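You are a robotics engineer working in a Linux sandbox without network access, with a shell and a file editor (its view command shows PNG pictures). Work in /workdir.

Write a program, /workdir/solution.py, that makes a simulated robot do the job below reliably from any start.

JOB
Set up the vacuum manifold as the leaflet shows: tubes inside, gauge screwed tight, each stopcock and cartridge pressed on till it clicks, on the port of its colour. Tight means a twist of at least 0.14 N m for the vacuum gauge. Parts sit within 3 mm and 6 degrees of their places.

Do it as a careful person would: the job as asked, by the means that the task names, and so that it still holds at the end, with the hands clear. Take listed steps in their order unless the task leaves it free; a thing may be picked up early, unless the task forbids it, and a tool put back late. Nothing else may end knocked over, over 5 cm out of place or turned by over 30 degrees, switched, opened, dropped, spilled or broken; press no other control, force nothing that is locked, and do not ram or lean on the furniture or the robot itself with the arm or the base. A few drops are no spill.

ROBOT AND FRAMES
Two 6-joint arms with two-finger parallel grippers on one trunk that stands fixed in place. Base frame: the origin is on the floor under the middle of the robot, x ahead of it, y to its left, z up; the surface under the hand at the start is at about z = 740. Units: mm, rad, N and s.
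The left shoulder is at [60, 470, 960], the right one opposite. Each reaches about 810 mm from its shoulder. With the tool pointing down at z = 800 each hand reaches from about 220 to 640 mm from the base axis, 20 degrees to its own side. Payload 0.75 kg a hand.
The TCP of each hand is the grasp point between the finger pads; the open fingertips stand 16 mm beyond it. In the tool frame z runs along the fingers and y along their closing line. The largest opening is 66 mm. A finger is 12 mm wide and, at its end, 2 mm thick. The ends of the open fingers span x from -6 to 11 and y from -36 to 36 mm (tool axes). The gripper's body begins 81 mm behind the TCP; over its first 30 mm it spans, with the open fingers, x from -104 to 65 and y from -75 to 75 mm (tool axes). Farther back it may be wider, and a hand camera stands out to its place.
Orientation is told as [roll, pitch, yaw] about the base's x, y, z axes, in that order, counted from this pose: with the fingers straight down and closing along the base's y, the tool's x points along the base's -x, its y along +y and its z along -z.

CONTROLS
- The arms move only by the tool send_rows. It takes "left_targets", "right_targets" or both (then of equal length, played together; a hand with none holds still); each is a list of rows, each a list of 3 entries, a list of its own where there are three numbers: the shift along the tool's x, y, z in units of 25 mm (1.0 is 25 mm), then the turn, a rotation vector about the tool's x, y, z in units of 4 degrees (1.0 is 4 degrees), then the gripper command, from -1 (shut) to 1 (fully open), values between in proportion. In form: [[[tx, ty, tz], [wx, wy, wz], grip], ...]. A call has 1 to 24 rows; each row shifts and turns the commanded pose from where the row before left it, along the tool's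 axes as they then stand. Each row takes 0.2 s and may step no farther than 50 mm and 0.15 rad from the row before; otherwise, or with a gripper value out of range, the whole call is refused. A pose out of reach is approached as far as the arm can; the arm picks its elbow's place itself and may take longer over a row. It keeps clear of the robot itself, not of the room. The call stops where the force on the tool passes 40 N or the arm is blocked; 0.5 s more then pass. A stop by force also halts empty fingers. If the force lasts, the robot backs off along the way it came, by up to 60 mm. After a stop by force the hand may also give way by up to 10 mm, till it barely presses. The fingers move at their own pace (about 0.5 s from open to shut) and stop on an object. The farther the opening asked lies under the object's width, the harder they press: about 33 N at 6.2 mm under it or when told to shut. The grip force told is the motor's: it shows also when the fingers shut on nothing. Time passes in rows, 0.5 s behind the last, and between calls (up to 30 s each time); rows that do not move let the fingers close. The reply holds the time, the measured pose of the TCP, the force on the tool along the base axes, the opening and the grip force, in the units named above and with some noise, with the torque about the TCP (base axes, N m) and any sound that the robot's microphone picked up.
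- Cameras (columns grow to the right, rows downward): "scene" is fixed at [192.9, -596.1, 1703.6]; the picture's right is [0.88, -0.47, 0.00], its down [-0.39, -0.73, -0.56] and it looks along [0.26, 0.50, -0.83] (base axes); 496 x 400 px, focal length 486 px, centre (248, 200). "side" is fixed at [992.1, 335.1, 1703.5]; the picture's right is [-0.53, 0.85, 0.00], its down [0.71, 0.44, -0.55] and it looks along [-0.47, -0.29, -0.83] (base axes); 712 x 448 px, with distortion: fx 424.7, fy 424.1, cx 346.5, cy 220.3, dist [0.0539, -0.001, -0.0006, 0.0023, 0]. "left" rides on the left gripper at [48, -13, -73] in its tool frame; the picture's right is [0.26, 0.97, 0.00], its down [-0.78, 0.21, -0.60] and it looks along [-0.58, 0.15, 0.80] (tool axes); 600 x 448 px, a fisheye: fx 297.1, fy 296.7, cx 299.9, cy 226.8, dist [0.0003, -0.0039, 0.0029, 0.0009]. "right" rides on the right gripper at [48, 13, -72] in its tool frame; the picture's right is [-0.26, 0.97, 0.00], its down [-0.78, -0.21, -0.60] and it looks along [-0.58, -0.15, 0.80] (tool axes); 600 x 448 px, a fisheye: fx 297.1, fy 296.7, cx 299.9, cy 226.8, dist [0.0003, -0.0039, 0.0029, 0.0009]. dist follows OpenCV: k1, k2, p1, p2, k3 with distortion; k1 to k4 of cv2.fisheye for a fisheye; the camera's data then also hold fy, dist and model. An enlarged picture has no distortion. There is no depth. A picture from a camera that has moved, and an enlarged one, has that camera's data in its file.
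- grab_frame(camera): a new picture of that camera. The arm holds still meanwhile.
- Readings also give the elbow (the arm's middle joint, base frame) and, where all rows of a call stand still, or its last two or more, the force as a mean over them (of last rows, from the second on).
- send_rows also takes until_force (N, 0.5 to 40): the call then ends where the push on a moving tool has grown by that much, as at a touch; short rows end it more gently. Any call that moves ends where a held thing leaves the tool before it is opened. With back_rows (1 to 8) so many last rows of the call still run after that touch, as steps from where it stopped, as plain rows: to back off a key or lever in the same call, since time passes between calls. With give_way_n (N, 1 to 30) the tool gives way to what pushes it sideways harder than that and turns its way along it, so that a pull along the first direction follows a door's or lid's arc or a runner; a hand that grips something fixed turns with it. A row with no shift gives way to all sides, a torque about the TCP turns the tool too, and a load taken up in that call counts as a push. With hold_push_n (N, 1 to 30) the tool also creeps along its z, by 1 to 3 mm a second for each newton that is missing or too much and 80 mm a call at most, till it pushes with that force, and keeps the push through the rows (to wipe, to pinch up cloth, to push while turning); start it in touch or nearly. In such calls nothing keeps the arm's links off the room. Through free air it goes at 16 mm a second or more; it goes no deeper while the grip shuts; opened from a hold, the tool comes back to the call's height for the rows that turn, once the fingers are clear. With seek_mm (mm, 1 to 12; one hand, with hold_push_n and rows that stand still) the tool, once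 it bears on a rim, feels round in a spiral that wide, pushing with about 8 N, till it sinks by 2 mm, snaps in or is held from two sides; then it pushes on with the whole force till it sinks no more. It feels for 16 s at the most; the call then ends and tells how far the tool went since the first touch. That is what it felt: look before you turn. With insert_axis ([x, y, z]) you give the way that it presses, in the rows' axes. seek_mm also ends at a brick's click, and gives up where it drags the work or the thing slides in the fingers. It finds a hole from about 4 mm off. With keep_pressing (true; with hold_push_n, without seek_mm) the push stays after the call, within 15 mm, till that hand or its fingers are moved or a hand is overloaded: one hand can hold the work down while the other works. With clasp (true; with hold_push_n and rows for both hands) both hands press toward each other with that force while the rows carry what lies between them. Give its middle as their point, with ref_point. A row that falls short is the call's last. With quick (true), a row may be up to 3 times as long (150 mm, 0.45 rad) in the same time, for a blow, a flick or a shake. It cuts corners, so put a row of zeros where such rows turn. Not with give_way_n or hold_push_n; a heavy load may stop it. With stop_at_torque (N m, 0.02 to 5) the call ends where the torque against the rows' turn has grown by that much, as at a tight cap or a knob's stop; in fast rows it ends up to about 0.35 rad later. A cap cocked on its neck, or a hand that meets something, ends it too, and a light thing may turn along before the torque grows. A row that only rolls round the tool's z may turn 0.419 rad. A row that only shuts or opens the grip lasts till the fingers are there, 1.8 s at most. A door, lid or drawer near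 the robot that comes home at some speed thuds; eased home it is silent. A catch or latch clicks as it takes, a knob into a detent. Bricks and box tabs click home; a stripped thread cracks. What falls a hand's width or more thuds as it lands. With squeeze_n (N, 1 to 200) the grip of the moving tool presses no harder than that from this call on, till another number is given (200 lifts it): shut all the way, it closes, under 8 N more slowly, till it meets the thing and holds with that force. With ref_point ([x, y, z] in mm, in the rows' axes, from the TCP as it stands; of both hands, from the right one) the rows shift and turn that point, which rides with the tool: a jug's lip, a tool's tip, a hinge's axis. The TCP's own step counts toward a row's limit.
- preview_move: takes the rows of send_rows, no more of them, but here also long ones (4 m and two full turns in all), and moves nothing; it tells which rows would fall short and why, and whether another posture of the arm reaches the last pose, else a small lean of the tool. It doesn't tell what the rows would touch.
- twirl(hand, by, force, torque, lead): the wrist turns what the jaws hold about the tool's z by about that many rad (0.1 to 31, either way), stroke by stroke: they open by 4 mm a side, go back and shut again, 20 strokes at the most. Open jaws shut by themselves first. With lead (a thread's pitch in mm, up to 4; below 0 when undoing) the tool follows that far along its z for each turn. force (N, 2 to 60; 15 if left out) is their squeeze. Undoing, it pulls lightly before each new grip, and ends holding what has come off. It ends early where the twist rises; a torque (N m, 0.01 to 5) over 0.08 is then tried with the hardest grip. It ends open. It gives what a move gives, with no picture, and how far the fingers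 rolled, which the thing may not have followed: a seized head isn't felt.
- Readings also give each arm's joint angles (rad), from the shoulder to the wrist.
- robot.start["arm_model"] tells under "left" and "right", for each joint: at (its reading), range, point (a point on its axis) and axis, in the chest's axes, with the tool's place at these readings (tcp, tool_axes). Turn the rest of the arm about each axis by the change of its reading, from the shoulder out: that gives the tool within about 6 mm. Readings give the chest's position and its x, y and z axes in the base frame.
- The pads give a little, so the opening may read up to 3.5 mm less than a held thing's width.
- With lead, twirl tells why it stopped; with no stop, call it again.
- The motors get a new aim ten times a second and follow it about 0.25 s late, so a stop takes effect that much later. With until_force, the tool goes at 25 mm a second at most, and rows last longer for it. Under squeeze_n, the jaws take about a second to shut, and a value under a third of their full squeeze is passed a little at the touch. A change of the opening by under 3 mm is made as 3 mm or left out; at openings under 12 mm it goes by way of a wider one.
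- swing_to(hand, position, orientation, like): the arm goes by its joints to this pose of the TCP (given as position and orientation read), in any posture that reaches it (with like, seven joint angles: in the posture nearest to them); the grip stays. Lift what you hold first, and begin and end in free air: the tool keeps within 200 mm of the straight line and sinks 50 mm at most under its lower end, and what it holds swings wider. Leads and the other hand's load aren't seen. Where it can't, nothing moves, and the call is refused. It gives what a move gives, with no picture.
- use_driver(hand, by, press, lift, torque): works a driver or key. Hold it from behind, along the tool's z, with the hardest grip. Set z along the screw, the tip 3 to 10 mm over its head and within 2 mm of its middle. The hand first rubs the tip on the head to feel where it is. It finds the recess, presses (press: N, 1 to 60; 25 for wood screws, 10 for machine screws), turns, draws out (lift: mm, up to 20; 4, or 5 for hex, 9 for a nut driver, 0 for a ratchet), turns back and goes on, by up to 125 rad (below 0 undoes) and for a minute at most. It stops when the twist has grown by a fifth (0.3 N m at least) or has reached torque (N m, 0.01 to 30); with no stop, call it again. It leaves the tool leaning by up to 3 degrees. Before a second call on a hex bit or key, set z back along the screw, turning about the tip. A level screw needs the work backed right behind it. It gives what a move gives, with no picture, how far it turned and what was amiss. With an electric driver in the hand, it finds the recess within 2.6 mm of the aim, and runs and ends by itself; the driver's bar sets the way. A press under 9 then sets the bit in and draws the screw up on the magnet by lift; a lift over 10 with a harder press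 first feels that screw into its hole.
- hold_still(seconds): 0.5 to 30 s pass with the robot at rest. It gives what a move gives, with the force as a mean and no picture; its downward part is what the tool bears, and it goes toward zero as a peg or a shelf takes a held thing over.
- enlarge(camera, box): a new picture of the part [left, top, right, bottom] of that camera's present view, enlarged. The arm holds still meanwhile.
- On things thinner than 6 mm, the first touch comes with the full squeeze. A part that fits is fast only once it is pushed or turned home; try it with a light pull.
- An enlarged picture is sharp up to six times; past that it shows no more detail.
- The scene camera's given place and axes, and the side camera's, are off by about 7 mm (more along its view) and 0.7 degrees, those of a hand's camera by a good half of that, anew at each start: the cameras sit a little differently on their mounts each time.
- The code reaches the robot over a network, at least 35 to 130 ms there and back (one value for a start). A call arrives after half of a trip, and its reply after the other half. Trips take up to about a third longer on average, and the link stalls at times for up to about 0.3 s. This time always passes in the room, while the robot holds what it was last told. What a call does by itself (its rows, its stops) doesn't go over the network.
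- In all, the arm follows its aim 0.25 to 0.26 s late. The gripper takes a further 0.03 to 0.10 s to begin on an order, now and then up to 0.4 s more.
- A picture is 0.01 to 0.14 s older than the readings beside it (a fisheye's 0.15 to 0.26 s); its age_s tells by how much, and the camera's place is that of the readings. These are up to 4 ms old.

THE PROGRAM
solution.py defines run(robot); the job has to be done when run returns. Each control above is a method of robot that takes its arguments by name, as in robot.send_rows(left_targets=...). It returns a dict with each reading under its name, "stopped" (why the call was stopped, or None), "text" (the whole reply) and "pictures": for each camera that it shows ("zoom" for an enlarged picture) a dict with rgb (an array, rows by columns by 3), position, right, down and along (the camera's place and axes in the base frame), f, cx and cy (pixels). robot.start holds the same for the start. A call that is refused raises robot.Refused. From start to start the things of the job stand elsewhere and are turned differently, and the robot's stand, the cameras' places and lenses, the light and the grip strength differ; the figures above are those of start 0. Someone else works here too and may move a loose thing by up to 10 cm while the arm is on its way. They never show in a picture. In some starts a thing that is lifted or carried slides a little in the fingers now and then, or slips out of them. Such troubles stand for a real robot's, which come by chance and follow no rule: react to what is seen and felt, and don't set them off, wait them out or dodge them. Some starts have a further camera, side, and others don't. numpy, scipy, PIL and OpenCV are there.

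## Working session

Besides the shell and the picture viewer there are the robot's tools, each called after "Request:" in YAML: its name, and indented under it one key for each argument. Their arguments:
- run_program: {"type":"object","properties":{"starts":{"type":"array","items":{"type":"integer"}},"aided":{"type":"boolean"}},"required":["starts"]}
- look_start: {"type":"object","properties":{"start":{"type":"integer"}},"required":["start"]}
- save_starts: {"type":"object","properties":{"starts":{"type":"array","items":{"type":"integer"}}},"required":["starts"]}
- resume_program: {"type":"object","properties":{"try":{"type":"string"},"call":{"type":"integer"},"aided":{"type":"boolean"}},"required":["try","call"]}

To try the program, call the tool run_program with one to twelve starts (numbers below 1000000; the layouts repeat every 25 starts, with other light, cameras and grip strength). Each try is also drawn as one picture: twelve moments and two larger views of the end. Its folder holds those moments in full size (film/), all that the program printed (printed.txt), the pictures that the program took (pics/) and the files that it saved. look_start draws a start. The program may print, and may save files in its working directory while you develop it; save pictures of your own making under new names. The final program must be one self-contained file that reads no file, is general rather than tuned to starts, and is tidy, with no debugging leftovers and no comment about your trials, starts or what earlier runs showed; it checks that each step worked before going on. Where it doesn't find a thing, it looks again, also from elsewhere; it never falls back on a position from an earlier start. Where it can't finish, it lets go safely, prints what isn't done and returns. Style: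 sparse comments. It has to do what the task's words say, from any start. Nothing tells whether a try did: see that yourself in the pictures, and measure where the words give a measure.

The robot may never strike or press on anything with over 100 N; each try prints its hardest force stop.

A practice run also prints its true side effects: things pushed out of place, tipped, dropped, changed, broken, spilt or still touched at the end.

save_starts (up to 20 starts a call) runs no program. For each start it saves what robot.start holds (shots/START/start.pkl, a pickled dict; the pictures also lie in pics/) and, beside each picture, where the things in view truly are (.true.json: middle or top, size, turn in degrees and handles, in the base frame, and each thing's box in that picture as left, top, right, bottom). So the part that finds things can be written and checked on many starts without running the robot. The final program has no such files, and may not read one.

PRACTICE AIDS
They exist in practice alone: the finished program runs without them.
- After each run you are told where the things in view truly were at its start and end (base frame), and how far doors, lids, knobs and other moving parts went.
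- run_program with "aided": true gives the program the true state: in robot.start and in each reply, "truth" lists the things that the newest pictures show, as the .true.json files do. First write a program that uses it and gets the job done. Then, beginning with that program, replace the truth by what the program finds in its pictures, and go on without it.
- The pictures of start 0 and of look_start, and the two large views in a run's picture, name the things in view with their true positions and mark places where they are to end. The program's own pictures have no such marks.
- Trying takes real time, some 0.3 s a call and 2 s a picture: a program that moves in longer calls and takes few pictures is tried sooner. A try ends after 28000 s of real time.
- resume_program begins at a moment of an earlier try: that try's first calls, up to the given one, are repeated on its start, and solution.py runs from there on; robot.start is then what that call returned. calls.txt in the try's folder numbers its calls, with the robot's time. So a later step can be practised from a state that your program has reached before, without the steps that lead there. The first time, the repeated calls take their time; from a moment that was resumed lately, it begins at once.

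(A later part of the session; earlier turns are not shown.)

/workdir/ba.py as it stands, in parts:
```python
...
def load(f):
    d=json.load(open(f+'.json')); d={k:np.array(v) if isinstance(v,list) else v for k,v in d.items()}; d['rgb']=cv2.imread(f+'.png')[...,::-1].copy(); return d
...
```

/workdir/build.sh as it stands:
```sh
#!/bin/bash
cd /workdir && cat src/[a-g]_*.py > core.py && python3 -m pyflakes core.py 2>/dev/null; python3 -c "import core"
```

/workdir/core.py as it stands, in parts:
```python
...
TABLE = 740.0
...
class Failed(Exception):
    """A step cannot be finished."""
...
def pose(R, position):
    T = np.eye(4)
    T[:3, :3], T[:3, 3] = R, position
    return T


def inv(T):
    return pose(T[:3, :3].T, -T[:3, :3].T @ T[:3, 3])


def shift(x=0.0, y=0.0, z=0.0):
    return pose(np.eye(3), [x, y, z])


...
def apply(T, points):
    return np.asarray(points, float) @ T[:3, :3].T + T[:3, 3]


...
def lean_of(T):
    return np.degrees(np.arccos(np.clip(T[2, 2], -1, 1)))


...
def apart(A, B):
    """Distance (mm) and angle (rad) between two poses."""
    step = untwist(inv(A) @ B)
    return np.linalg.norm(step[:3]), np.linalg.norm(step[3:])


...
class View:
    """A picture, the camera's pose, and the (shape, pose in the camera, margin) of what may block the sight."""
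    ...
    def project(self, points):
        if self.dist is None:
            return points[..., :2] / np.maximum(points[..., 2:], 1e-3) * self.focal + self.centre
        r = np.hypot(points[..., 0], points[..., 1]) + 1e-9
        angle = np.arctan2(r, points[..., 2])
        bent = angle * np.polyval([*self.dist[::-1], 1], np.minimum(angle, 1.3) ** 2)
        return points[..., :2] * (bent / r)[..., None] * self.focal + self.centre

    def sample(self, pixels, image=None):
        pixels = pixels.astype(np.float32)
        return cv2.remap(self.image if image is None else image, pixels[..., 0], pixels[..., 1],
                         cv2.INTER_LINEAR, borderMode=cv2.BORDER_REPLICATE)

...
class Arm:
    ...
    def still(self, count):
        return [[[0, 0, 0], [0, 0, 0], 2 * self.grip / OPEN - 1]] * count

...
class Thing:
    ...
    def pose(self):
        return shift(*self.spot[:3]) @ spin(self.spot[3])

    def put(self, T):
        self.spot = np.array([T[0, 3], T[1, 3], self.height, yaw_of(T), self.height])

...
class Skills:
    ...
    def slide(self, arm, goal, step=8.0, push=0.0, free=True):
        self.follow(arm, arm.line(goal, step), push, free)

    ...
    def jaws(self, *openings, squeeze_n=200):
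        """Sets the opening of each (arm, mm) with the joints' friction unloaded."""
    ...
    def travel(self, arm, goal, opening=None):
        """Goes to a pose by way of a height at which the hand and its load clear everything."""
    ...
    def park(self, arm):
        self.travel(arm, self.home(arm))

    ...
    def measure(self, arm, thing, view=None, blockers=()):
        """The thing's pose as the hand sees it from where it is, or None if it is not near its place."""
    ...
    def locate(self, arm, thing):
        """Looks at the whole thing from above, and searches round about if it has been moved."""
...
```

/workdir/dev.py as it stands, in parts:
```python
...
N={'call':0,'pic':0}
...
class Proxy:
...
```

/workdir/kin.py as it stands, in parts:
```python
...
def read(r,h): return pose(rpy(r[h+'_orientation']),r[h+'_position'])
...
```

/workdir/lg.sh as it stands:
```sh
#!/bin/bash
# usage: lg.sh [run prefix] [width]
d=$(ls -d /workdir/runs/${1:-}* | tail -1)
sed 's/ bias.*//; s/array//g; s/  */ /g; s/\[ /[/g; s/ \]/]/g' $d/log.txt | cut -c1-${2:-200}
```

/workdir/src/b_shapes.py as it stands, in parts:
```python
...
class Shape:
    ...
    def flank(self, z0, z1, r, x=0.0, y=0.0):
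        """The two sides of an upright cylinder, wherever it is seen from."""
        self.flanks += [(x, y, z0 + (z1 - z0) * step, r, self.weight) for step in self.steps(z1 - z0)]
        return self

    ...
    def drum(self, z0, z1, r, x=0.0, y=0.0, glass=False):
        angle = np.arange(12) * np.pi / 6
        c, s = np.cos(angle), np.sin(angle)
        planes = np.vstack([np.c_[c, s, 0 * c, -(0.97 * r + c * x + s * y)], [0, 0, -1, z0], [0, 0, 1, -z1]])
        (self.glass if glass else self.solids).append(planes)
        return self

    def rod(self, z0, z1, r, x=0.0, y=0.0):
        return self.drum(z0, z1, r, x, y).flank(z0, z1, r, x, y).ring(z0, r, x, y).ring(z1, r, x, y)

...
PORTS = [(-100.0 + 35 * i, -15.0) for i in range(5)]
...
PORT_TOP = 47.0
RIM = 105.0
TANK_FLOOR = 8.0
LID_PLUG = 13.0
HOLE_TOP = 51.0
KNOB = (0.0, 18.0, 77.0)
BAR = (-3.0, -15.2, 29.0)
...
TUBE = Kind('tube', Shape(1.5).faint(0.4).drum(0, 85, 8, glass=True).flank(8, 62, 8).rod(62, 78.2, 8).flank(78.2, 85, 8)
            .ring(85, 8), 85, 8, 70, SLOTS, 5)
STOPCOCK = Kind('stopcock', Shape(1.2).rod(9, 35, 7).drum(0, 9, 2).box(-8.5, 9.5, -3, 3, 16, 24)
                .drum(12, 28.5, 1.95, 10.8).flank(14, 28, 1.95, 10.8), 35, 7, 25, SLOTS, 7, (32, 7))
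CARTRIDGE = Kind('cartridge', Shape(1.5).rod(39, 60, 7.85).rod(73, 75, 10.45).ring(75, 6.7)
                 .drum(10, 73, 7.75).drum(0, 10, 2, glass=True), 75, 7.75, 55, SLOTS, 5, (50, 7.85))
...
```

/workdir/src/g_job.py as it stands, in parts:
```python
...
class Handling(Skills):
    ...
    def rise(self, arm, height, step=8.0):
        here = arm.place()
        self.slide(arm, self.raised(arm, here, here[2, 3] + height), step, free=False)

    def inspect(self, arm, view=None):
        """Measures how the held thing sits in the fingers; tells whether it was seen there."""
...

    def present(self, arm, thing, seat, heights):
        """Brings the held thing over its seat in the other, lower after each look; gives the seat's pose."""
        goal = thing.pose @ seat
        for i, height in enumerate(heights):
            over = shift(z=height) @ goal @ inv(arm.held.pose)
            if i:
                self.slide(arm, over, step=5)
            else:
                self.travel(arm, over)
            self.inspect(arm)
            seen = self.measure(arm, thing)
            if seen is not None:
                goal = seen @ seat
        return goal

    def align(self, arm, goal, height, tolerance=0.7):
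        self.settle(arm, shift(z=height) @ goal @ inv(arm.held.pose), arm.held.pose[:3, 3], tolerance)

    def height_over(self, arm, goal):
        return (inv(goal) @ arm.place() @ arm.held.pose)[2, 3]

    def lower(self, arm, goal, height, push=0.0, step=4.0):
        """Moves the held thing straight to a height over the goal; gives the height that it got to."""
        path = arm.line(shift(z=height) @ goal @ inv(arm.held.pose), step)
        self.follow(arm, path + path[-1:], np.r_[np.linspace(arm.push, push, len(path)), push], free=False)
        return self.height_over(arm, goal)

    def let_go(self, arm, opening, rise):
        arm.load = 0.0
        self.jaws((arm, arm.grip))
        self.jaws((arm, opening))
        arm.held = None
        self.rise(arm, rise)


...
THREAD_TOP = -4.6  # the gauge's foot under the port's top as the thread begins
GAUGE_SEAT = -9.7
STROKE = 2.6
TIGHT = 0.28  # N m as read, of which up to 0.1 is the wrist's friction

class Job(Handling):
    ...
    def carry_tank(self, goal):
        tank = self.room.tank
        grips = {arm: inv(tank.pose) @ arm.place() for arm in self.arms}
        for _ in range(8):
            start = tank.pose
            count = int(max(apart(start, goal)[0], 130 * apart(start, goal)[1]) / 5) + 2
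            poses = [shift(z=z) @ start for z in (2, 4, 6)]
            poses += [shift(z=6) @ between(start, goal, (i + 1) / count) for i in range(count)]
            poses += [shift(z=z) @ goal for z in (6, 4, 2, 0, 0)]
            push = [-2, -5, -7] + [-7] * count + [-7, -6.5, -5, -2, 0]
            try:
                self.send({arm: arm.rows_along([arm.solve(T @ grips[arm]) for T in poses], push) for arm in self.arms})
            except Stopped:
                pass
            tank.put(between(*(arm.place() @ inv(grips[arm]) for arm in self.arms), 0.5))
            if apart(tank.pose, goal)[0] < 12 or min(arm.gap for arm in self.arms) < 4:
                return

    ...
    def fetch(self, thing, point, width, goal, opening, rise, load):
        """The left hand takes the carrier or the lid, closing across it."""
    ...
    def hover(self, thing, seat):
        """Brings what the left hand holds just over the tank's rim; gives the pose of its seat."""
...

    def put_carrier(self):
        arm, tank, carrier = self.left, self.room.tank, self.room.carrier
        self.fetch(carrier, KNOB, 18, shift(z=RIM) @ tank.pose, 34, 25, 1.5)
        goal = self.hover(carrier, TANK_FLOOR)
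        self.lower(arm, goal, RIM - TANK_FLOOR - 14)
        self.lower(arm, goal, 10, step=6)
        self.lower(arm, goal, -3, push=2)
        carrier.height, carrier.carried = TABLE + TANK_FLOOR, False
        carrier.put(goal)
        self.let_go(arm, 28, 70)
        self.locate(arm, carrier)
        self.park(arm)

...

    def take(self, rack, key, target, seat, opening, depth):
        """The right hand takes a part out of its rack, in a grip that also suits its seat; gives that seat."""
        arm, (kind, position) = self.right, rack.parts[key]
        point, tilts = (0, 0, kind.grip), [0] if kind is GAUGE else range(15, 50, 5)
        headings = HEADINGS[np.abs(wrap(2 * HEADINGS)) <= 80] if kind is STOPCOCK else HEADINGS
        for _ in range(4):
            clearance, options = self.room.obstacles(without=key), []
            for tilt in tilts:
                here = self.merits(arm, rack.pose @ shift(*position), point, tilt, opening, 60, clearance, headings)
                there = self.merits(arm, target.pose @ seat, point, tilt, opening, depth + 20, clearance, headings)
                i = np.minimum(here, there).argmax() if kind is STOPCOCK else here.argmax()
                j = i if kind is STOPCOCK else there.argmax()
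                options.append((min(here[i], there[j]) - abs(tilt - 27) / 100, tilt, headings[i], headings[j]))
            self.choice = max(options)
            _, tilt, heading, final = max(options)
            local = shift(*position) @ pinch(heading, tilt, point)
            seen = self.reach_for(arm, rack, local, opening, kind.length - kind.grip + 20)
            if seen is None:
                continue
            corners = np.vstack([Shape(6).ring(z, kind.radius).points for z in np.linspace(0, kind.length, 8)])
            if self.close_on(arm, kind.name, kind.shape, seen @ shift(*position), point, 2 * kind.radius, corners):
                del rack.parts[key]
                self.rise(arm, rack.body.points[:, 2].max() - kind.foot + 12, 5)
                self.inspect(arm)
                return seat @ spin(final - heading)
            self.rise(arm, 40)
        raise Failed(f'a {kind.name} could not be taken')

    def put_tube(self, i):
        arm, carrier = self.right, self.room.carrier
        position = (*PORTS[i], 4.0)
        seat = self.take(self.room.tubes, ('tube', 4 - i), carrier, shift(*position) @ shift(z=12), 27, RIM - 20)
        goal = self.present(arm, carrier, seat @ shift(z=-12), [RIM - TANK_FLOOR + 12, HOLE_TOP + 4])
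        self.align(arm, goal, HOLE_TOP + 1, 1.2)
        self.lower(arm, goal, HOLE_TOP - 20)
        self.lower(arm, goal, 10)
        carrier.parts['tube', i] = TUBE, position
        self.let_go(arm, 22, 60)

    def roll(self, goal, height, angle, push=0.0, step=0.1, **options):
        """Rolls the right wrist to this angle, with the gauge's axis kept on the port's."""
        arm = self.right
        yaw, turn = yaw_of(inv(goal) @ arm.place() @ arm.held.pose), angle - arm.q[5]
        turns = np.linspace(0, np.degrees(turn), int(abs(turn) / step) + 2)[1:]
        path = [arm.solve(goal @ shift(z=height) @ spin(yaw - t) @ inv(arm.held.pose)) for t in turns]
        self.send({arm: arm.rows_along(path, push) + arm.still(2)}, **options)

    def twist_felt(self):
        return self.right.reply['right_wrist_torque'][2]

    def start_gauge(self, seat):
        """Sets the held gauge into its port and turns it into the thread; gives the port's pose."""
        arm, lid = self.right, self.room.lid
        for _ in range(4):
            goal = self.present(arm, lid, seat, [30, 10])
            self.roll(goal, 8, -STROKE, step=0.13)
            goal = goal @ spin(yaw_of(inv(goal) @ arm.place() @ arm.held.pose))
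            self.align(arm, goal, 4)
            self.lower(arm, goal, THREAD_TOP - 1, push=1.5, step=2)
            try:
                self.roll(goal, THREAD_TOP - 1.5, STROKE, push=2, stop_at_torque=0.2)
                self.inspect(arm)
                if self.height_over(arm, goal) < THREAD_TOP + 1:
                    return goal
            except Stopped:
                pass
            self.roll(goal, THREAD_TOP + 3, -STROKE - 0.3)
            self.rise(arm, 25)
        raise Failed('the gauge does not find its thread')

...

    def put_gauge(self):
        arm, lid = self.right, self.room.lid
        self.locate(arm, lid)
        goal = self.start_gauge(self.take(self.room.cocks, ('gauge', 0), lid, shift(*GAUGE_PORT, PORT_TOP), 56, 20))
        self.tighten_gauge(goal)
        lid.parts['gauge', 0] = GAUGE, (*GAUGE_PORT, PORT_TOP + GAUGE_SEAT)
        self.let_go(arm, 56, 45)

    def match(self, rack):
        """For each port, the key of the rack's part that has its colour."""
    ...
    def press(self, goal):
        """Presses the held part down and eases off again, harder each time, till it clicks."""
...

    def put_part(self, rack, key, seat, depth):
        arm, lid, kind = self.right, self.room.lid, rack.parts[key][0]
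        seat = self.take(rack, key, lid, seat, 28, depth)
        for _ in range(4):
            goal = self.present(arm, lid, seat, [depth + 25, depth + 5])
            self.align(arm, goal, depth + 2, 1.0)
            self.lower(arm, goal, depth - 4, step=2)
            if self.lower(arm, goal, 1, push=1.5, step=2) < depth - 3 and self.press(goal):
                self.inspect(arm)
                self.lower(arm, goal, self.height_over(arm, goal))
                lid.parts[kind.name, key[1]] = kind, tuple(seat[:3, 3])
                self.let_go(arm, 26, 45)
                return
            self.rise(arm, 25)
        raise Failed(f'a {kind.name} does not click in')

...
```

View /workdir/tmp/a.png

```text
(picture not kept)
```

```bash
cd /workdir; cat > tmp/lever.py <<'EOF'
import sys; sys.path.insert(0,'/workdir')
import pickle,glob
from dev import *
np.set_printoptions(precision=2,suppress=True,linewidth=200)
for f in sorted(glob.glob('runs/022_start0/pk/*held_stop*')):
    pic,cam,bl,X,parts=pickle.load(open(f,'rb')); v=View(pic,cam)
    eye=inv(X)[:3,3]; out=[]
    for zs in ((13.2,14.5),(25.5,27.5)):
        ys=np.arange(-4,4,.05); z=np.linspace(*zs,8)
        P=np.array([[(10.8,y,k) for y in ys] for k in z]); uv=v.project(apply(X,P))
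        prof=v.sample(uv).mean(0); s=np.linalg.norm(prof[2:]-prof[:-2],axis=1); y=ys[1:-1]
        a=y[y<0][s[y<0].argmax()]; b=y[y>0][s[y>0].argmax()]; out+=[(a+b)/2,(b-a)/2]
    print(f[-22:],eye,np.array(out))
for f in sorted(glob.glob('runs/022_start0/pk/*held_cart*')):
    pic,cam,bl,X,parts=pickle.load(open(f,'rb')); v=View(pic,cam)
    eye=inv(X)[:3,3]; a0=np.arctan2(eye[1],eye[0]); zs=np.arange(5,72,.1)
    P=np.array([[(7.85*np.cos(a0+a),7.85*np.sin(a0+a),z) for z in zs] for a in np.linspace(-.3,.3,7)]); prof=v.sample(v.project(apply(X,P))).mean(0); s=np.linalg.norm(prof[2:]-prof[:-2],axis=1)
    pk=[(round(zs[i+1],1),round(float(s[i]),1)) for i in range(1,len(s)-1) if s[i]>s[i-1] and s[i]>=s[i+1] and s[i]>2]
    print(f[-22:],eye,pk)
EOF
python3 tmp/lever.py
```

```text
/384_held_stopcock.pkl [ 92.51 -14.86  68.81] [-0.03  1.97 -0.03  1.97]
/387_held_stopcock.pkl [ 92.32 -14.9   68.79] [0.12 1.77 0.12 1.77]
/390_held_stopcock.pkl [ 92.34 -14.89  68.8 ] [-0.08  1.97  0.12  1.77]
/399_held_stopcock.pkl [ 92.44 -14.78  68.28] [-0.03  1.97  0.17  1.77]
/413_held_stopcock.pkl [ 87.95 -14.69  78.44] [0.05 2.   0.27 1.77]
/416_held_stopcock.pkl [ 87.62 -14.67  78.31] [0.22 1.77 0.22 1.77]
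/419_held_stopcock.pkl [ 88.23 -14.66  78.11] [0.1 2.  0.3 1.8]
/425_held_stopcock.pkl [ 88.26 -14.72  77.81] [0.02 2.02 0.25 1.8 ]
/438_held_stopcock.pkl [84.45  0.19 82.92] [-0.23  1.87 -0.23  1.87]
/441_held_stopcock.pkl [84.81  0.22 82.78] [-0.23  1.87 -0.23  1.87]
/444_held_stopcock.pkl [84.78  0.21 82.72] [-0.25  1.85 -0.25  1.85]
/450_held_stopcock.pkl [85.5   0.34 81.67] [-0.28  1.87 -0.28  1.87]
/463_held_stopcock.pkl [84.69  0.03 83.76] [0.12 1.87 0.12 1.87]
/466_held_stopcock.pkl [84.87  0.07 83.49] [0.15 1.85 0.15 1.85]
/469_held_stopcock.pkl [84.87  0.06 83.61] [0.17 1.87 0.15 1.85]
/476_held_stopcock.pkl [84.62 -0.02 83.81] [-0.    1.9  -0.    1.85]
/491_held_stopcock.pkl [84.54 -0.97 84.59] [-0.28  1.87 -0.28  1.87]
/494_held_stopcock.pkl [84.7  -0.94 84.51] [-0.2   1.85 -0.23  1.87]
/497_held_stopcock.pkl [84.58 -0.97 84.55] [-0.23  1.87 -0.25  1.85]
/504_held_stopcock.pkl [87.08 -0.54 80.31] [-0.75  1.9  -0.75  1.9 ]
525_held_cartridge.pkl [ 96.43 -14.53  89.9 ] [(6.1, 2.0), (8.2, 2.9), (12.1, 7.7), (13.2, 7.9), (14.2, 5.3), (15.5, 4.9), (17.8, 3.0), (19.3, 4.4), (20.3, 6.6), (20.6, 7.7), (20.8, 7.7), (25.4, 8.2), (26.1, 7.0), (26.9, 8.3), (27.9, 12.2), (29.9, 13.6), (37.4, 2.8), (39.0, 67.5), (61.0, 83.6)]
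528_held_cartridge.pkl [ 96.76 -14.52  89.36] [(6.0, 7.3), (8.5, 3.9), (10.8, 14.7), (12.2, 20.3), (29.0, 5.5), (29.8, 16.1), (37.4, 4.0), (39.0, 64.5), (42.5, 2.1), (52.6, 2.8), (56.7, 2.5), (59.2, 2.4), (61.0, 81.8)]
531_held_cartridge.pkl [ 96.75 -14.53  89.36] [(5.8, 29.8), (7.0, 12.0), (8.1, 7.0), (9.4, 2.5), (10.7, 6.5), (11.1, 13.7), (12.2, 22.4), (29.0, 5.3), (29.8, 16.2), (37.4, 3.7), (39.0, 61.7), (55.0, 2.2), (56.4, 2.7), (59.0, 3.0), (61.0, 80.3)]
539_held_cartridge.pkl [ 96.84 -14.55  89.11] [(6.0, 7.5), (8.5, 4.0), (10.8, 14.9), (12.3, 21.5), (29.0, 5.6), (29.8, 15.9), (37.4, 3.9), (39.0, 61.4), (44.9, 2.2), (54.3, 3.2), (57.5, 2.2), (61.0, 82.8)]
542_held_cartridge.pkl [ 96.87 -14.56  89.06] [(5.8, 27.9), (6.6, 27.8), (7.5, 3.3), (9.1, 2.8), (11.2, 12.5), (12.3, 21.5), (29.0, 5.6), (29.9, 15.0), (37.3, 3.6), (39.0, 63.3), (46.0, 2.1), (52.1, 2.1), (56.0, 2.6), (57.1, 3.3), (57.5, 2.2), (59.9, 2.1), (61.0, 80.6)]
548_held_cartridge.pkl [ 97.14 -14.54  88.15] [(10.0, 17.3), (10.8, 43.9), (11.8, 22.1), (12.3, 15.1), (29.0, 4.7), (29.8, 14.7), (37.2, 3.6), (39.0, 61.3), (53.9, 2.1), (56.0, 2.3), (57.0, 2.3), (58.1, 2.6), (59.4, 2.6), (61.0, 79.7)]
```

```bash
cd /workdir; grep -h '>>' runs/*/log.txt | sed 's/^\[[0-9]*\] *//; s/[0-9.]\+/N/g' | cut -c1-260 | sort | uniq -c | sort -rn | head -30; ./lg.sh 015 170 | tail -60
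```

```text
      7 >> send_rows None | heard: snap
      3 >> send_rows stopped in row N (right hand): the torque grew by the amount asked; the commanded pose is now the measured one | stopped in row N (right hand): the torque grew by the amount asked; the commanded pose is now the measured one
      1 >> twirl the jaws are shut, and hold nothing | fingers rolled: N / strokes: N / stopped: the jaws are shut, and hold nothing
      1 >> twirl the grip shut on nothing | heard: thud / fingers rolled: N / strokes: N / stopped: the grip shut on nothing
      1 >> send_rows stopped in row N (right hand): the force on the tool passed its limit at N N (the readings are from after the stop); the commanded pose is now the measured one | stops so far: N, the hardest at N N / stopped in row N (right hand): the force on the
      1 >> send_rows None | heard: thud, thud
      1 >> send_rows None | heard: pop
[204] travel right [315.2 4. 941.7] miss [2.7 -2.5 -2.9] 0.5 deg gap 14.7 str 505 q5 1.06
[205] inspect tube True sc 0.89 sh 0.82 n 134 pinch [0.4 -0. 12.8] tip d [-0.1 -0.1 -0.] rot [0.1 -0.1 -0.1] lean 0.3 gap 14.7 0.0s
[206] measure right tube carrier (([322.7, 51.5, 747.]), -79.4, 'lean 0.4') sc 0.91 sh 0.33 n 311 d [0.6 1.9 -0.4] [-0.1 0.4 0.3] 0.2s
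[207] slide right [317.6 3.4 887.1] miss [1. -1.4 -0.9] 0.5 deg gap 14.7 str 491 q5 0.94
[208] inspect tube True sc 0.87 sh 0.82 n 130 pinch [0.3 -0.1 13.] tip d [-0.2 -0.1 0.3] rot [0. -0.1 -0.] lean 0.4 gap 14.7 0.0s
[209] measure right tube carrier (([322.5, 51.4, 747.2]), -79.4, 'lean 0.1') sc 0.92 sh 0.36 n 311 d [0.7 1.5 -0.2] [-0. 0.1 0.3] 0.2s
[210] slide right [317.2 3.4 884.6] miss [2.1 -2. -1.8] 0.3 deg gap 14.7 str 491 q5 0.94
[211] slide right [317.2 3.4 884.6] miss [1.6 -1.8 -1.4] 0.4 deg gap 14.7 str 491 q5 0.94
[212] slide right [317.2 3.4 884.6] miss [1.3 -0.7 -0.7] 0.3 deg gap 14.7 str 491 q5 0.94
[213] slide right [317.2 3.4 884.6] miss [1.4 -0.7 -0.5] 0.3 deg gap 14.7 str 491 q5 0.94
[214] slide right [317.2 3.4 884.6] miss [1.2 -0.5 -0.2] 0.2 deg gap 14.7 str 491 q5 0.94
[215] slide right [317.2 3.4 884.6] miss [0.9 -0.7 -0.2] 0.1 deg gap 14.7 str 491 q5 0.94
[216] lower to 31.0 push 0 got [0.9 -0.4 31.9] [-0.2 0.1 -0.5] F [-2.2 -0.1 1.1] gap 14.7
[217] lower to 10 push 0 got [0.4 -1.2 11.1] [-0.2 0.2 -0.1] F [-7.7 -7.8 -0.8] gap 14.7
[218] jaws [('right', 0.0, 14.7, 32.8, ([318.1, 2.2, 843.9]))]
[219] jaws [('right', 22, 21.6, 0.0, ([318.8, 1.4, 843.5]))]
[220] slide right [318.8 1.4 903.5] miss [0.3 -1.4 -4.1] 0.5 deg gap 21.6 str 496 q5 0.99
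[220] checkpoint put_tube4
[220] ===== put_lid
[221] travel left [607.4 366.7 821.3] miss [0.9 -0.5 -0.7] 0.1 deg gap 65.9 str 556 q5 1.25
[222] measure left lid (([622.7, 363.4, 740.9]), -87.8, 'lean 0.2') sc 0.93 sh 0.88 n 522 d [-0.3 0. 0.7] [0.3 -0.1 0.2] 0.1s
[223] slide left [607.2 366.9 817.8] miss [0. -0.3 -0.8] 0.5 deg gap 46.0 str 555 q5 1.24
[224] slide left [607.2 366.9 781.8] miss [-0.9 -0.2 -1.4] 0.3 deg gap 46.0 str 552 q5 1.15
[225] measure left lid (([622. , 363.6, 740.7]), -87.9, 'lean 0.1') sc 0.93 sh 0.72 n 389 d [-0.5 -0.7 0.3] [0.1 -0.1 0.1] 0.1s
[226] jaws [('left', 0.0, 29.6, 33.0, ([606.3, 366.6, 780.]))]
[227] slide left [606.3 366.6 820.] miss [0.7 -0.1 2.4] 0.4 deg gap 29.6 str 555 q5 1.23
[228] inspect lid True sc 0.88 sh 0.68 n 346 pinch [0.2 -0.1 10.1] tip d [-0.1 -0.1 -0.2] rot [0.1 0. -0.] lean 0.3 gap 29.6 0.0s
[230] travel right [219.6 -101.2 997.6] miss [1. -0.2 -2.] 0.4 deg gap 21.6 str 379 q5 0.83
[232] travel left [304. 51.6 900.6] miss [1.7 -1.1 5.] 0.8 deg gap 29.6 str 490 q5 1.13
[233] inspect lid True sc 0.89 sh 0.68 n 351 pinch [0.2 -0.1 10.2] tip d [-0.1 0. 0.] rot [-0. -0.1 0.1] lean 0.9 gap 29.6 0.0s
[234] measure right tank (([320.3, 51. , 740.3]), -79.4, 'lean 0.6') sc 0.99 sh 0.45 n 260 d [0.1 0.8 -0.4] [0.6 0.1 0.1] 0.1s
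[234] watch held sc 0.79 n 144 (([2.3, 1. , 126.2, 0.3, -0.8, -0.1]), 'vs tank', ([-0.3, 0.6, -0. , 0. , 0. , -0.1]))
[235] slide left [304.7 52.1 892.5] miss [0.7 -1. 2.4] 0.6 deg gap 29.6 str 488 q5 1.11
[236] slide left [304.7 52.1 892.5] miss [0.6 0.3 1.9] 0.2 deg gap 29.6 str 488 q5 1.11
[237] slide left [304.7 52.1 892.5] miss [0.4 -0.5 2.1] 0.4 deg gap 29.6 str 488 q5 1.11
[238] slide left [304.7 52.1 892.5] miss [0.9 0. 1.9] 0.3 deg gap 29.6 str 488 q5 1.11
[239] slide left [304.7 52.1 892.5] miss [0.1 0. 1.6] 0.1 deg gap 29.6 str 488 q5 1.12
[240] measure right tank (([320.8, 51.4, 740.1]), -79.3, 'lean 0.6') sc 0.99 sh 0.43 n 249 d [-0.2 1.2 -0.3] [0.6 0.2 0.1] 0.1s
[240] watch held sc 0.73 n 162 (([1.5, -1.3, 115.5, -0.1, -0.1, -0.1]), 'vs tank', ([-1.6, 1.9, -0.9, 0. , 0. , -0.]))
[241] slide left [305.8 53.8 889.5] miss [0.4 0. 2.3] 0.2 deg gap 29.6 str 486 q5 1.11
[242] slide left [305.8 53.8 889.5] miss [0.4 0.5 0.3] 0.2 deg gap 29.6 str 486 q5 1.10
[243] slide left [305.8 53.8 889.5] miss [-0.5 0.3 0.3] 0.2 deg gap 29.6 str 486 q5 1.11
[244] lower to -3 push 1 got [0.7 -1.1 -2.] [0. 0. -0.1] F [-3.6 5.3 -6.] gap 29.6
[245] measure right tank FAIL sc 0.91 sh 0.07 n 38 d [-0.3 -0.5 0.1] [-0.4 0.1 0.4] 0.0s
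[245] watch held sc 0.87 n 270 FAIL
[246] jaws [('left', 0.0, 29.6, 32.7, ([304.8, 52.9, 872.1]))]
[247] jaws [('left', 44, 43.7, 0.0, ([304.7, 52.9, 871.7]))]
[248] slide left [304.7 52.9 921.7] miss [-1. 1. -6.3] 1.1 deg gap 43.7 str 496 q5 1.20
[249] travel left [282.8 45.9 1035.7] miss [-0.2 -0.5 -5.1] 0.7 deg gap 65.5 str 554 q5 1.67
[250] measure left lid (([320.1, 51.5, 831.9]), -79.5, 'lean 0.2') sc 0.96 sh 0.95 n 659 d [1.2 -1.6 -4.6] [-0.2 0. -0.] 0.2s
[251] travel left [330.1 423.3 989.8] miss [-1.1 -0.4 -0.9] 0.2 deg gap 65.5 str 359 q5 1.31
[251] checkpoint put_lid
[251] calib left [-0. 0.2 -0.2 0.4 0.1 -0.5] [3.1 0. -1.7] [0.3 0.1 -1.5]
[251] calib right [0.3 0. 0. -0.8 -1. -0.5] [3.3 0.9 -0.1] [-0.2 0.1 -1.4]
[251] thing tank [319.8 51. 740.6 -79.4 740.]
[251] thing tube carrier [321.1 52.1 747.8 -79.6 748.]
[251] thing lid [320.1 51.5 833.3 -79.5 836.]
[251] thing stopcock rack [359.1 -209.9 739.6 -97.7 740.]
[251] thing cartridge rack [559. -202.1 739.6 -88.9 740.]
[251] thing tube rack [664.7 -334.8 739.6 -103.8 740.]
```

```bash
cd /workdir; python3 - <<'EOF'
def sub(f,a,b):
    s=open(f).read(); assert s.count(a)==1,(f,a,s.count(a)); open(f,'w').write(s.replace(a,b))
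def cut(f,a,b,new):
    s=open(f).read(); i=s.index(a); j=s.index(b,i) if b else len(s); open(f,'w').write(s[:i]+new+s[j:])
sub('src/b_shapes.py',".drum(12, 28.5, 1.95, 10.8).flank(14, 28, 1.95, 10.8)",".drum(12, 28.5, 1.87, 10.8).flank(14, 28, 1.87, 10.8)")
sub('src/b_shapes.py',"rod(39, 60, 7.85)","rod(39, 61, 7.85)")
G='src/g_job.py'
sub(G,"push = [-2, -5, -7] + [-7] * count + [-7, -6.5, -5, -2, 0]","push = [-2, -4, -5] + [-5] * count + [-5, -5, -4, -2, 0]")
cut(G,"    def present(self","    def align(self",'''    def present(self, arm, thing, seat, heights):
        """Brings the held thing over its seat in the other, lower after each look; gives the seat's pose."""
        for _ in range(3):
            goal = thing.pose @ seat
            for i, height in enumerate(heights):
                over = shift(z=height) @ goal @ inv(arm.held.pose)
                if i:
                    self.slide(arm, over, step=5)
                else:
                    self.travel(arm, over)
                self.inspect(arm)
                seen = self.measure(arm, thing)
                if seen is None and not i:
                    break
                goal = goal if seen is None else seen @ seat
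            else:
                return goal
            self.locate(arm, thing)
        raise Failed(f'the {thing.name} is not seen past the {arm.held.name}')

''')
sub(G,"def align(self, arm, goal, height, tolerance=0.7)","def align(self, arm, goal, height, tolerance=1.0)")
cut(G,"    def put_carrier(self","    def take(self",'''    def set_in(self, thing, seat, opening, rise):
        """Lowers the carrier or the lid onto its seat in the tank, lets go, and looks whether it sits there."""
        arm, tank = self.left, self.room.tank
        for _ in range(4):
            goal = self.hover(thing, seat)
            entered = RIM - seat - 11
            if self.lower(arm, goal, entered, step=3) < entered + 6:
                if entered > 10:
                    self.lower(arm, goal, 10, step=6)
                if self.lower(arm, goal, -3, push=1.5, step=2.5) < 3:
                    break
            self.lower(arm, goal, RIM - seat + 15)
        else:
            raise Failed(f'the {thing.name} does not go into the tank')
        thing.height, thing.carried = TABLE + seat, False
        thing.put(goal)
        self.let_go(arm, opening, rise)
        seen = self.locate(arm, thing)
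        self.park(arm)
        if lean_of(seen) > 2 or abs(seen[2, 3] - thing.height) > 4 or apart(seen, shift(z=seat) @ tank.pose)[0] > 7:
            raise Failed(f'the {thing.name} does not sit in the tank')

    def put_carrier(self):
        self.fetch(self.room.carrier, KNOB, 18, shift(z=RIM) @ self.room.tank.pose, 34, 25, 1.5)
        self.set_in(self.room.carrier, TANK_FLOOR, 28, 70)

    def put_lid(self):
        self.fetch(self.room.lid, BAR, 29.5, shift(z=RIM) @ self.room.tank.pose, 46, 25, 3.5)
        self.set_in(self.room.lid, RIM - LID_PLUG, 44, 50)

''')
sub(G,"<= 80] if kind is STOPCOCK","<= 50] if kind is STOPCOCK")
cut(G,"    def put_tube(self","    def roll(self",'''    def put_tube(self, i):
        arm, carrier = self.right, self.room.carrier
        position = (*PORTS[i], 4.0)
        seat = self.take(self.room.tubes, ('tube', 4 - i), carrier, shift(*position) @ shift(z=12), 27, RIM - 20)
        for _ in range(4):
            goal = self.present(arm, carrier, seat @ shift(z=-12), [RIM - TANK_FLOOR + 12, HOLE_TOP + 4])
            self.align(arm, goal, HOLE_TOP + 1, 1.4)
            if self.lower(arm, goal, HOLE_TOP - 16) < HOLE_TOP - 10:
                self.lower(arm, goal, 10)
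                carrier.parts['tube', i] = TUBE, position
                self.let_go(arm, 22, 60)
                return
            self.rise(arm, 30)
        raise Failed('a tube does not go into the carrier')

''')
sub(G,"step=0.1, **options):","step=0.1):")
sub(G,"arm.still(2)}, **options)","arm.still(2)})")
cut(G,"            try:\n                self.roll(goal, THREAD_TOP - 1.5","    def put_gauge(self",'''            if self.height_over(arm, goal) < THREAD_TOP + 2.5:
                self.roll(goal, THREAD_TOP - 1.5, STROKE, push=2)
                self.inspect(arm)
                if self.height_over(arm, goal) < THREAD_TOP + 1.2:
                    return goal
                self.roll(goal, THREAD_TOP + 3, -STROKE - 0.3)
            self.rise(arm, 25)
        raise Failed('the gauge does not find its thread')

    def tighten_gauge(self, goal):
        """Screws the gauge down stroke by stroke, in a grip that slips before the thread could strip."""
        arm = self.right
        for stroke in range(1, 9):
            height = max(THREAD_TOP - 1.25 * stroke, GAUGE_SEAT)
            self.jaws((arm, 52))
            self.roll(goal, height, -STROKE, step=0.13)
            self.jaws((arm, 0.0), squeeze_n=22 if stroke < 5 else 30)
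            if arm.gap < 34:
                raise Failed('the gauge has come out of its port')
            tight = 0
            while arm.q[5] < STROKE - 0.3 or tight and arm.q[5] < STROKE + 0.2:
                turn = 0.15 if tight else min(1.0 if stroke > 1 else 2.5, STROKE - arm.q[5])
                self.roll(goal, height - 1, arm.q[5] + turn, push=0.5, step=0.04 if tight else 0.08)
                tight = tight + 1 if self.twist_felt() > TIGHT else 0
                if tight > 1:
                    return
        raise Failed('the gauge does not get tight')

''')
sub(G,"TIGHT = 0.28 ","TIGHT = 0.27 ")
cut(G,"    def put_part(self",None,'''    def put_part(self, rack, key, seat):
        arm, lid, kind = self.right, self.room.lid, rack.parts[key][0]
        seat = self.take(rack, key, lid, seat, 28, SOCKET)
        for _ in range(4):
            goal = self.present(arm, lid, seat, [SOCKET + 25, SOCKET + 5])
            self.align(arm, goal, SOCKET + 2, 1.1)
            self.lower(arm, goal, SOCKET - 4, step=2)
            if self.lower(arm, goal, 0, push=2.5, step=2) < SOCKET - 2 and self.press(goal):
                lid.parts[kind.name, key[1]] = kind, tuple(seat[:3, 3])
                self.let_go(arm, 26, 45)
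                return
            self.rise(arm, 25)
        raise Failed(f'a {kind.name} does not click in')

    def put_cock(self, i):
        if i == 0:
            self.order = self.match(self.room.cocks)
        self.put_part(self.room.cocks, self.order[i], shift(*PORTS[i], PORT_TOP - SOCKET))

    def put_cartridge(self, i):
        if i == 0:
            self.order = self.match(self.room.cartridges)
        self.put_part(self.room.cartridges, self.order[i], shift(*PORTS[i], PORT_TOP + STOPCOCK.length - 2 * SOCKET))

    def finish(self):
        self.locate(self.right, self.room.lid)
        self.park(self.right)

    def steps(self):
        return ([('prepare',), ('draw_tank',), ('put_carrier',)] + [('put_tube', i) for i in range(5)]
                + [('put_lid',), ('put_gauge',)] + [('put_cock', i) for i in range(5)]
                + [('put_cartridge', i) for i in range(5)] + [('finish',)])


def run(robot):
    job = Job(robot)
    for name, *arguments in job.steps():
        try:
            getattr(job, name)(*arguments)
        except Failed as failure:
            print('Not done:', name, failure)
            return
''')
sub(G,"STROKE = 2.6\n","SOCKET = 9.0  # how deep a stopcock or a cartridge sits\nSTROKE = 2.6\n")
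EOF
./build.sh
cat >> dev.py <<'EOF'
ALL=['prepare','draw_tank','put_carrier']+['put_tube:%d'%i for i in range(5)]+['put_lid','put_gauge']+['put_cock:%d'%i for i in range(5)]+['put_cartridge:%d'%i for i in range(5)]+['finish']
EOF
cat > solution.py <<'EOF'
import sys; sys.path.insert(0,'/workdir')
from dev import *
def run(robot):
    N['dump']=0
    steps(Job(Proxy(robot)),ALL)
EOF
```

```text
(no output)
```

Request:
run_program:
  starts: [1,2,3,4]

```text
start 1: the program ran to its end; ended at 558 s after 278 calls; force stops 0; side effects: sp gauge is still touched; picture: runs/023_start1/film.png
truly, at the start (base frame, mm): manifold tank middle [452.0, 61.0, 793.0], turned -76.0 degrees; tube carrier middle [382.0, 381.0, 786.0], turned -72.0 degrees; manifold lid middle [626.0, 384.0, 763.0], turned -88.0 degrees; collection tube middle [651.0, -254.0, 787.0], turned -80.0 degrees; collection tube middle [658.0, -294.0, 787.0], turned -80.0 degrees; collection tube middle [664.0, -333.0, 787.0], turned -80.0 degrees; collection tube middle [671.0, -372.0, 787.0], turned -80.0 degrees; collection tube middle [678.0, -412.0, 787.0], turned -80.0 degrees; red stopcock middle [339.0, -247.0, 764.0], turned -73.0 degrees; red cartridge middle [578.0, -275.0, 782.0], turned -86.0 degrees; yellow stopcock middle [363.0, -323.0, 764.0], turned -73.0 degrees; yellow cartridge middle [569.0, -155.0, 782.0], turned -86.0 degrees; green stopcock middle [315.0, -171.0, 764.0], turned -73.0 degrees; green cartridge middle [581.0, -315.0, 782.0], turned -86.0 degrees; blue stopcock middle [327.0, -209.0, 764.0], turned -73.0 degrees; blue cartridge middle [575.0, -235.0, 782.0], turned -86.0 degrees
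truly, at the end (base frame, mm): manifold tank middle [337.0, 23.0, 793.0], turned -75.0 degrees; tube carrier middle [335.0, 25.0, 794.0], turned -75.0 degrees; manifold lid middle [337.0, 23.0, 855.0], turned -75.0 degrees; collection tube middle [330.0, -18.0, 794.0], turned 14.0 degrees; collection tube middle [322.0, 17.0, 794.0], turned -65.0 degrees; collection tube middle [313.0, 50.0, 794.0], turned 35.0 degrees; collection tube middle [303.0, 84.0, 794.0], turned 5.0 degrees; collection tube middle [294.0, 118.0, 794.0], turned -3.0 degrees; red stopcock middle [339.0, -247.0, 764.0], turned -73.0 degrees; red cartridge middle [578.0, -275.0, 782.0], turned -86.0 degrees; yellow stopcock middle [362.0, -324.0, 764.0], turned -73.0 degrees; yellow cartridge middle [569.0, -155.0, 782.0], turned -86.0 degrees; green stopcock middle [315.0, -171.0, 764.0], turned -73.0 degrees; green cartridge middle [581.0, -315.0, 782.0], turned -86.0 degrees; blue stopcock middle [327.0, -209.0, 764.0], turned -73.0 degrees; blue cartridge middle [575.0, -235.0, 782.0], turned -86.0 degrees
Traceback (most recent call last):
  File "/workdir/dev.py", line 95, in steps
    log('=====',n); p=n.split(':'); getattr(job,p[0])(*map(int,p[1:])); checkpoint(job,n.replace(':',''))
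                                    ~~~~~~~~~~~~~~~~~^^^^^^^^^^^^^^^^^
  File "/workdir/core.py", line 1396, in put_gauge
    goal = self.start_gauge(self.take(self.room.cocks, ('gauge', 0), lid, shift(*GAUGE_PORT, PORT_TOP), 56, 20))
  File "/workdir/core.py", line 1372, in start_gauge
    raise Failed('the gauge does not find its thread')
core.Failed: the gauge does not find its thread

start 2: the program ran to its end; ended at 1086 s after 556 calls; force stops 0; side effects: none; picture: runs/023_start2/film.png
truly, at the start (base frame, mm): manifold tank middle [473.0, 26.0, 793.0], turned -81.0 degrees; tube carrier middle [389.0, 352.0, 786.0], turned -68.0 degrees; manifold lid middle [635.0, 360.0, 763.0], turned -90.0 degrees; collection tube middle [690.0, -227.0, 787.0], turned -101.0 degrees; collection tube middle [682.0, -266.0, 787.0], turned -101.0 degrees; collection tube middle [674.0, -306.0, 787.0], turned -101.0 degrees; collection tube middle [666.0, -345.0, 787.0], turned -101.0 degrees; collection tube middle [658.0, -384.0, 787.0], turned -101.0 degrees; red stopcock middle [396.0, -243.0, 764.0], turned -79.0 degrees; red cartridge middle [575.0, -374.0, 782.0], turned -85.0 degrees; yellow stopcock middle [411.0, -321.0, 764.0], turned -79.0 degrees; yellow cartridge middle [566.0, -255.0, 782.0], turned -85.0 degrees; green stopcock middle [381.0, -164.0, 764.0], turned -79.0 degrees; green cartridge middle [579.0, -414.0, 782.0], turned -85.0 degrees; blue stopcock middle [388.0, -204.0, 764.0], turned -79.0 degrees; blue cartridge middle [572.0, -334.0, 782.0], turned -85.0 degrees
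truly, at the end (base frame, mm): manifold tank middle [342.0, 27.0, 793.0], turned -73.0 degrees; tube carrier middle [340.0, 29.0, 794.0], turned -73.0 degrees; manifold lid middle [337.0, 40.0, 862.0], turned -73.0 degrees; collection tube middle [337.0, -13.0, 794.0], turned -3.0 degrees; collection tube middle [327.0, 20.0, 794.0], turned -97.0 degrees; collection tube middle [317.0, 54.0, 794.0], turned -2.0 degrees; collection tube middle [307.0, 87.0, 794.0], turned -24.0 degrees; collection tube middle [297.0, 120.0, 794.0], turned -23.0 degrees; red stopcock middle [295.0, 128.0, 900.0], turned -71.0 degrees; red cartridge middle [295.0, 127.0, 946.0], turned -113.0 degrees; yellow stopcock middle [305.0, 94.0, 898.0], turned -71.0 degrees; yellow cartridge middle [305.0, 93.0, 944.0], turned 6.0 degrees; green stopcock middle [315.0, 61.0, 896.0], turned -73.0 degrees; green cartridge middle [315.0, 60.0, 943.0], turned 3.0 degrees; blue stopcock middle [325.0, 27.0, 894.0], turned -70.0 degrees; blue cartridge middle [326.0, 26.0, 940.0], turned -61.0 degrees

start 3: the program ran to its end; ended at 253 s after 124 calls; force stops 0; side effects: sp rack is still touched; picture: runs/023_start3/film.png
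truly, at the start (base frame, mm): manifold tank middle [525.0, 33.0, 793.0], turned -71.0 degrees; tube carrier middle [401.0, 353.0, 786.0], turned -109.0 degrees; manifold lid middle [626.0, 368.0, 763.0], turned -92.0 degrees; collection tube middle [674.0, -257.0, 787.0], turned -95.0 degrees; collection tube middle [670.0, -297.0, 787.0], turned -95.0 degrees; collection tube middle [666.0, -337.0, 787.0], turned -95.0 degrees; collection tube middle [663.0, -376.0, 787.0], turned -95.0 degrees; collection tube middle [659.0, -416.0, 787.0], turned -95.0 degrees; red stopcock middle [341.0, -257.0, 764.0], turned -58.0 degrees; red cartridge middle [567.0, -380.0, 782.0], turned -89.0 degrees; yellow stopcock middle [383.0, -325.0, 764.0], turned -58.0 degrees; yellow cartridge middle [566.0, -260.0, 782.0], turned -89.0 degrees; green stopcock middle [299.0, -189.0, 764.0], turned -58.0 degrees; green cartridge middle [568.0, -420.0, 782.0], turned -89.0 degrees; blue stopcock middle [320.0, -223.0, 764.0], turned -58.0 degrees; blue cartridge middle [567.0, -340.0, 782.0], turned -89.0 degrees
truly, at the end (base frame, mm): manifold tank middle [346.0, 24.0, 793.0], turned -70.0 degrees; tube carrier middle [350.0, 9.0, 935.0], turned -70.0 degrees; manifold lid middle [626.0, 368.0, 763.0], turned -92.0 degrees; collection tube middle [674.0, -257.0, 787.0], turned -95.0 degrees; collection tube middle [670.0, -297.0, 787.0], turned -95.0 degrees; collection tube middle [666.0, -337.0, 787.0], turned -95.0 degrees; collection tube middle [663.0, -376.0, 787.0], turned -95.0 degrees; collection tube middle [659.0, -416.0, 787.0], turned -95.0 degrees; red stopcock middle [341.0, -257.0, 764.0], turned -58.0 degrees; red cartridge middle [567.0, -380.0, 782.0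], turned -89.0 degrees; yellow stopcock middle [383.0, -325.0, 764.0], turned -58.0 degrees; yellow cartridge middle [566.0, -260.0, 782.0], turned -89.0 degrees; green stopcock middle [299.0, -189.0, 764.0], turned -58.0 degrees; green cartridge middle [568.0, -420.0, 782.0], turned -89.0 degrees; blue stopcock middle [320.0, -223.0, 764.0], turned -58.0 degrees; blue cartridge middle [567.0, -340.0, 782.0], turned -89.0 degrees
Traceback (most recent call last):
  File "/workdir/dev.py", line 95, in steps
    log('=====',n); p=n.split(':'); getattr(job,p[0])(*map(int,p[1:])); checkpoint(job,n.replace(':',''))
                                    ~~~~~~~~~~~~~~~~~^^^^^^^^^^^^^^^^^
  File "/workdir/core.py", line 1296, in put_carrier
    self.set_in(self.room.carrier, TANK_FLOOR, 28, 70)
    ~~~~~~~~~~~^^^^^^^^^^^^^^^^^^^^^^^^^^^^^^^^^^^^^^^
  File "/workdir/core.py", line 1285, in set_in
    raise Failed(f'the {thing.name} does not go into the tank')
core.Failed: the tube carrier does not go into the tank

start 4: the program ran to its end; ended at 647 s after 316 calls; force stops 0; side effects: none; picture: runs/023_start4/film.png
truly, at the start (base frame, mm): manifold tank middle [470.0, 56.0, 793.0], turned -76.0 degrees; tube carrier middle [424.0, 378.0, 786.0], turned -103.0 degrees; manifold lid middle [619.0, 350.0, 763.0], turned -88.0 degrees; collection tube middle [633.0, -251.0, 787.0], turned -88.0 degrees; collection tube middle [634.0, -291.0, 787.0], turned -88.0 degrees; collection tube middle [636.0, -331.0, 787.0], turned -88.0 degrees; collection tube middle [637.0, -371.0, 787.0], turned -88.0 degrees; collection tube middle [638.0, -411.0, 787.0], turned -88.0 degrees; red stopcock middle [347.0, -275.0, 764.0], turned -102.0 degrees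; red cartridge middle [548.0, -361.0, 782.0], turned -89.0 degrees; yellow stopcock middle [330.0, -353.0, 764.0], turned -102.0 degrees; yellow cartridge middle [545.0, -241.0, 782.0], turned -89.0 degrees; green stopcock middle [364.0, -197.0, 764.0], turned -102.0 degrees; green cartridge middle [549.0, -401.0, 782.0], turned -89.0 degrees; blue stopcock middle [355.0, -236.0, 764.0], turned -102.0 degrees; blue cartridge middle [547.0, -321.0, 782.0], turned -89.0 degrees
truly, at the end (base frame, mm): manifold tank middle [326.0, 24.0, 793.0], turned -75.0 degrees; tube carrier middle [326.0, 22.0, 794.0], turned -75.0 degrees; manifold lid middle [326.0, 25.0, 855.0], turned -75.0 degrees; collection tube middle [322.0, -20.0, 794.0], turned 6.0 degrees; collection tube middle [313.0, 13.0, 794.0], turned -105.0 degrees; collection tube middle [304.0, 47.0, 794.0], turned -5.0 degrees; collection tube middle [295.0, 82.0, 794.0], turned 35.0 degrees; collection tube middle [286.0, 115.0, 794.0], turned -7.0 degrees; red stopcock middle [347.0, -275.0, 764.0], turned -102.0 degrees; red cartridge middle [548.0, -361.0, 782.0], turned -89.0 degrees; yellow stopcock middle [330.0, -354.0, 764.0], turned -102.0 degrees; yellow cartridge middle [545.0, -241.0, 782.0], turned -89.0 degrees; green stopcock middle [363.0, -197.0, 764.0], turned -102.0 degrees; green cartridge middle [549.0, -401.0, 782.0], turned -89.0 degrees; blue stopcock middle [355.0, -236.0, 764.0], turned -102.0 degrees; blue cartridge middle [547.0, -321.0, 782.0], turned -89.0 degrees
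~~~~^^^^^^^^^^^^^^^^^
  File "/workdir/core.py", line 1441, in put_cock
    self.order = self.match(self.room.cocks)
                 ~~~~~~~~~~^^^^^^^^^^^^^^^^^
  File "/workdir/dev.py", line 32, in g
    t=time.process_time(); r=f(s,*a,**k); after(s,r,time.process_time()-t,*a,**k); return r
                             ~^^^^^^^^^^
  File "/workdir/core.py", line 1405, in match
    ports, parts = np.array([lid.hues[i] for i in range(5)]), np.array([rack.hues[key] for key in keys])
                                                                        ~~~~~~~~~^^^^^
KeyError: ('stopcock', 0)
```

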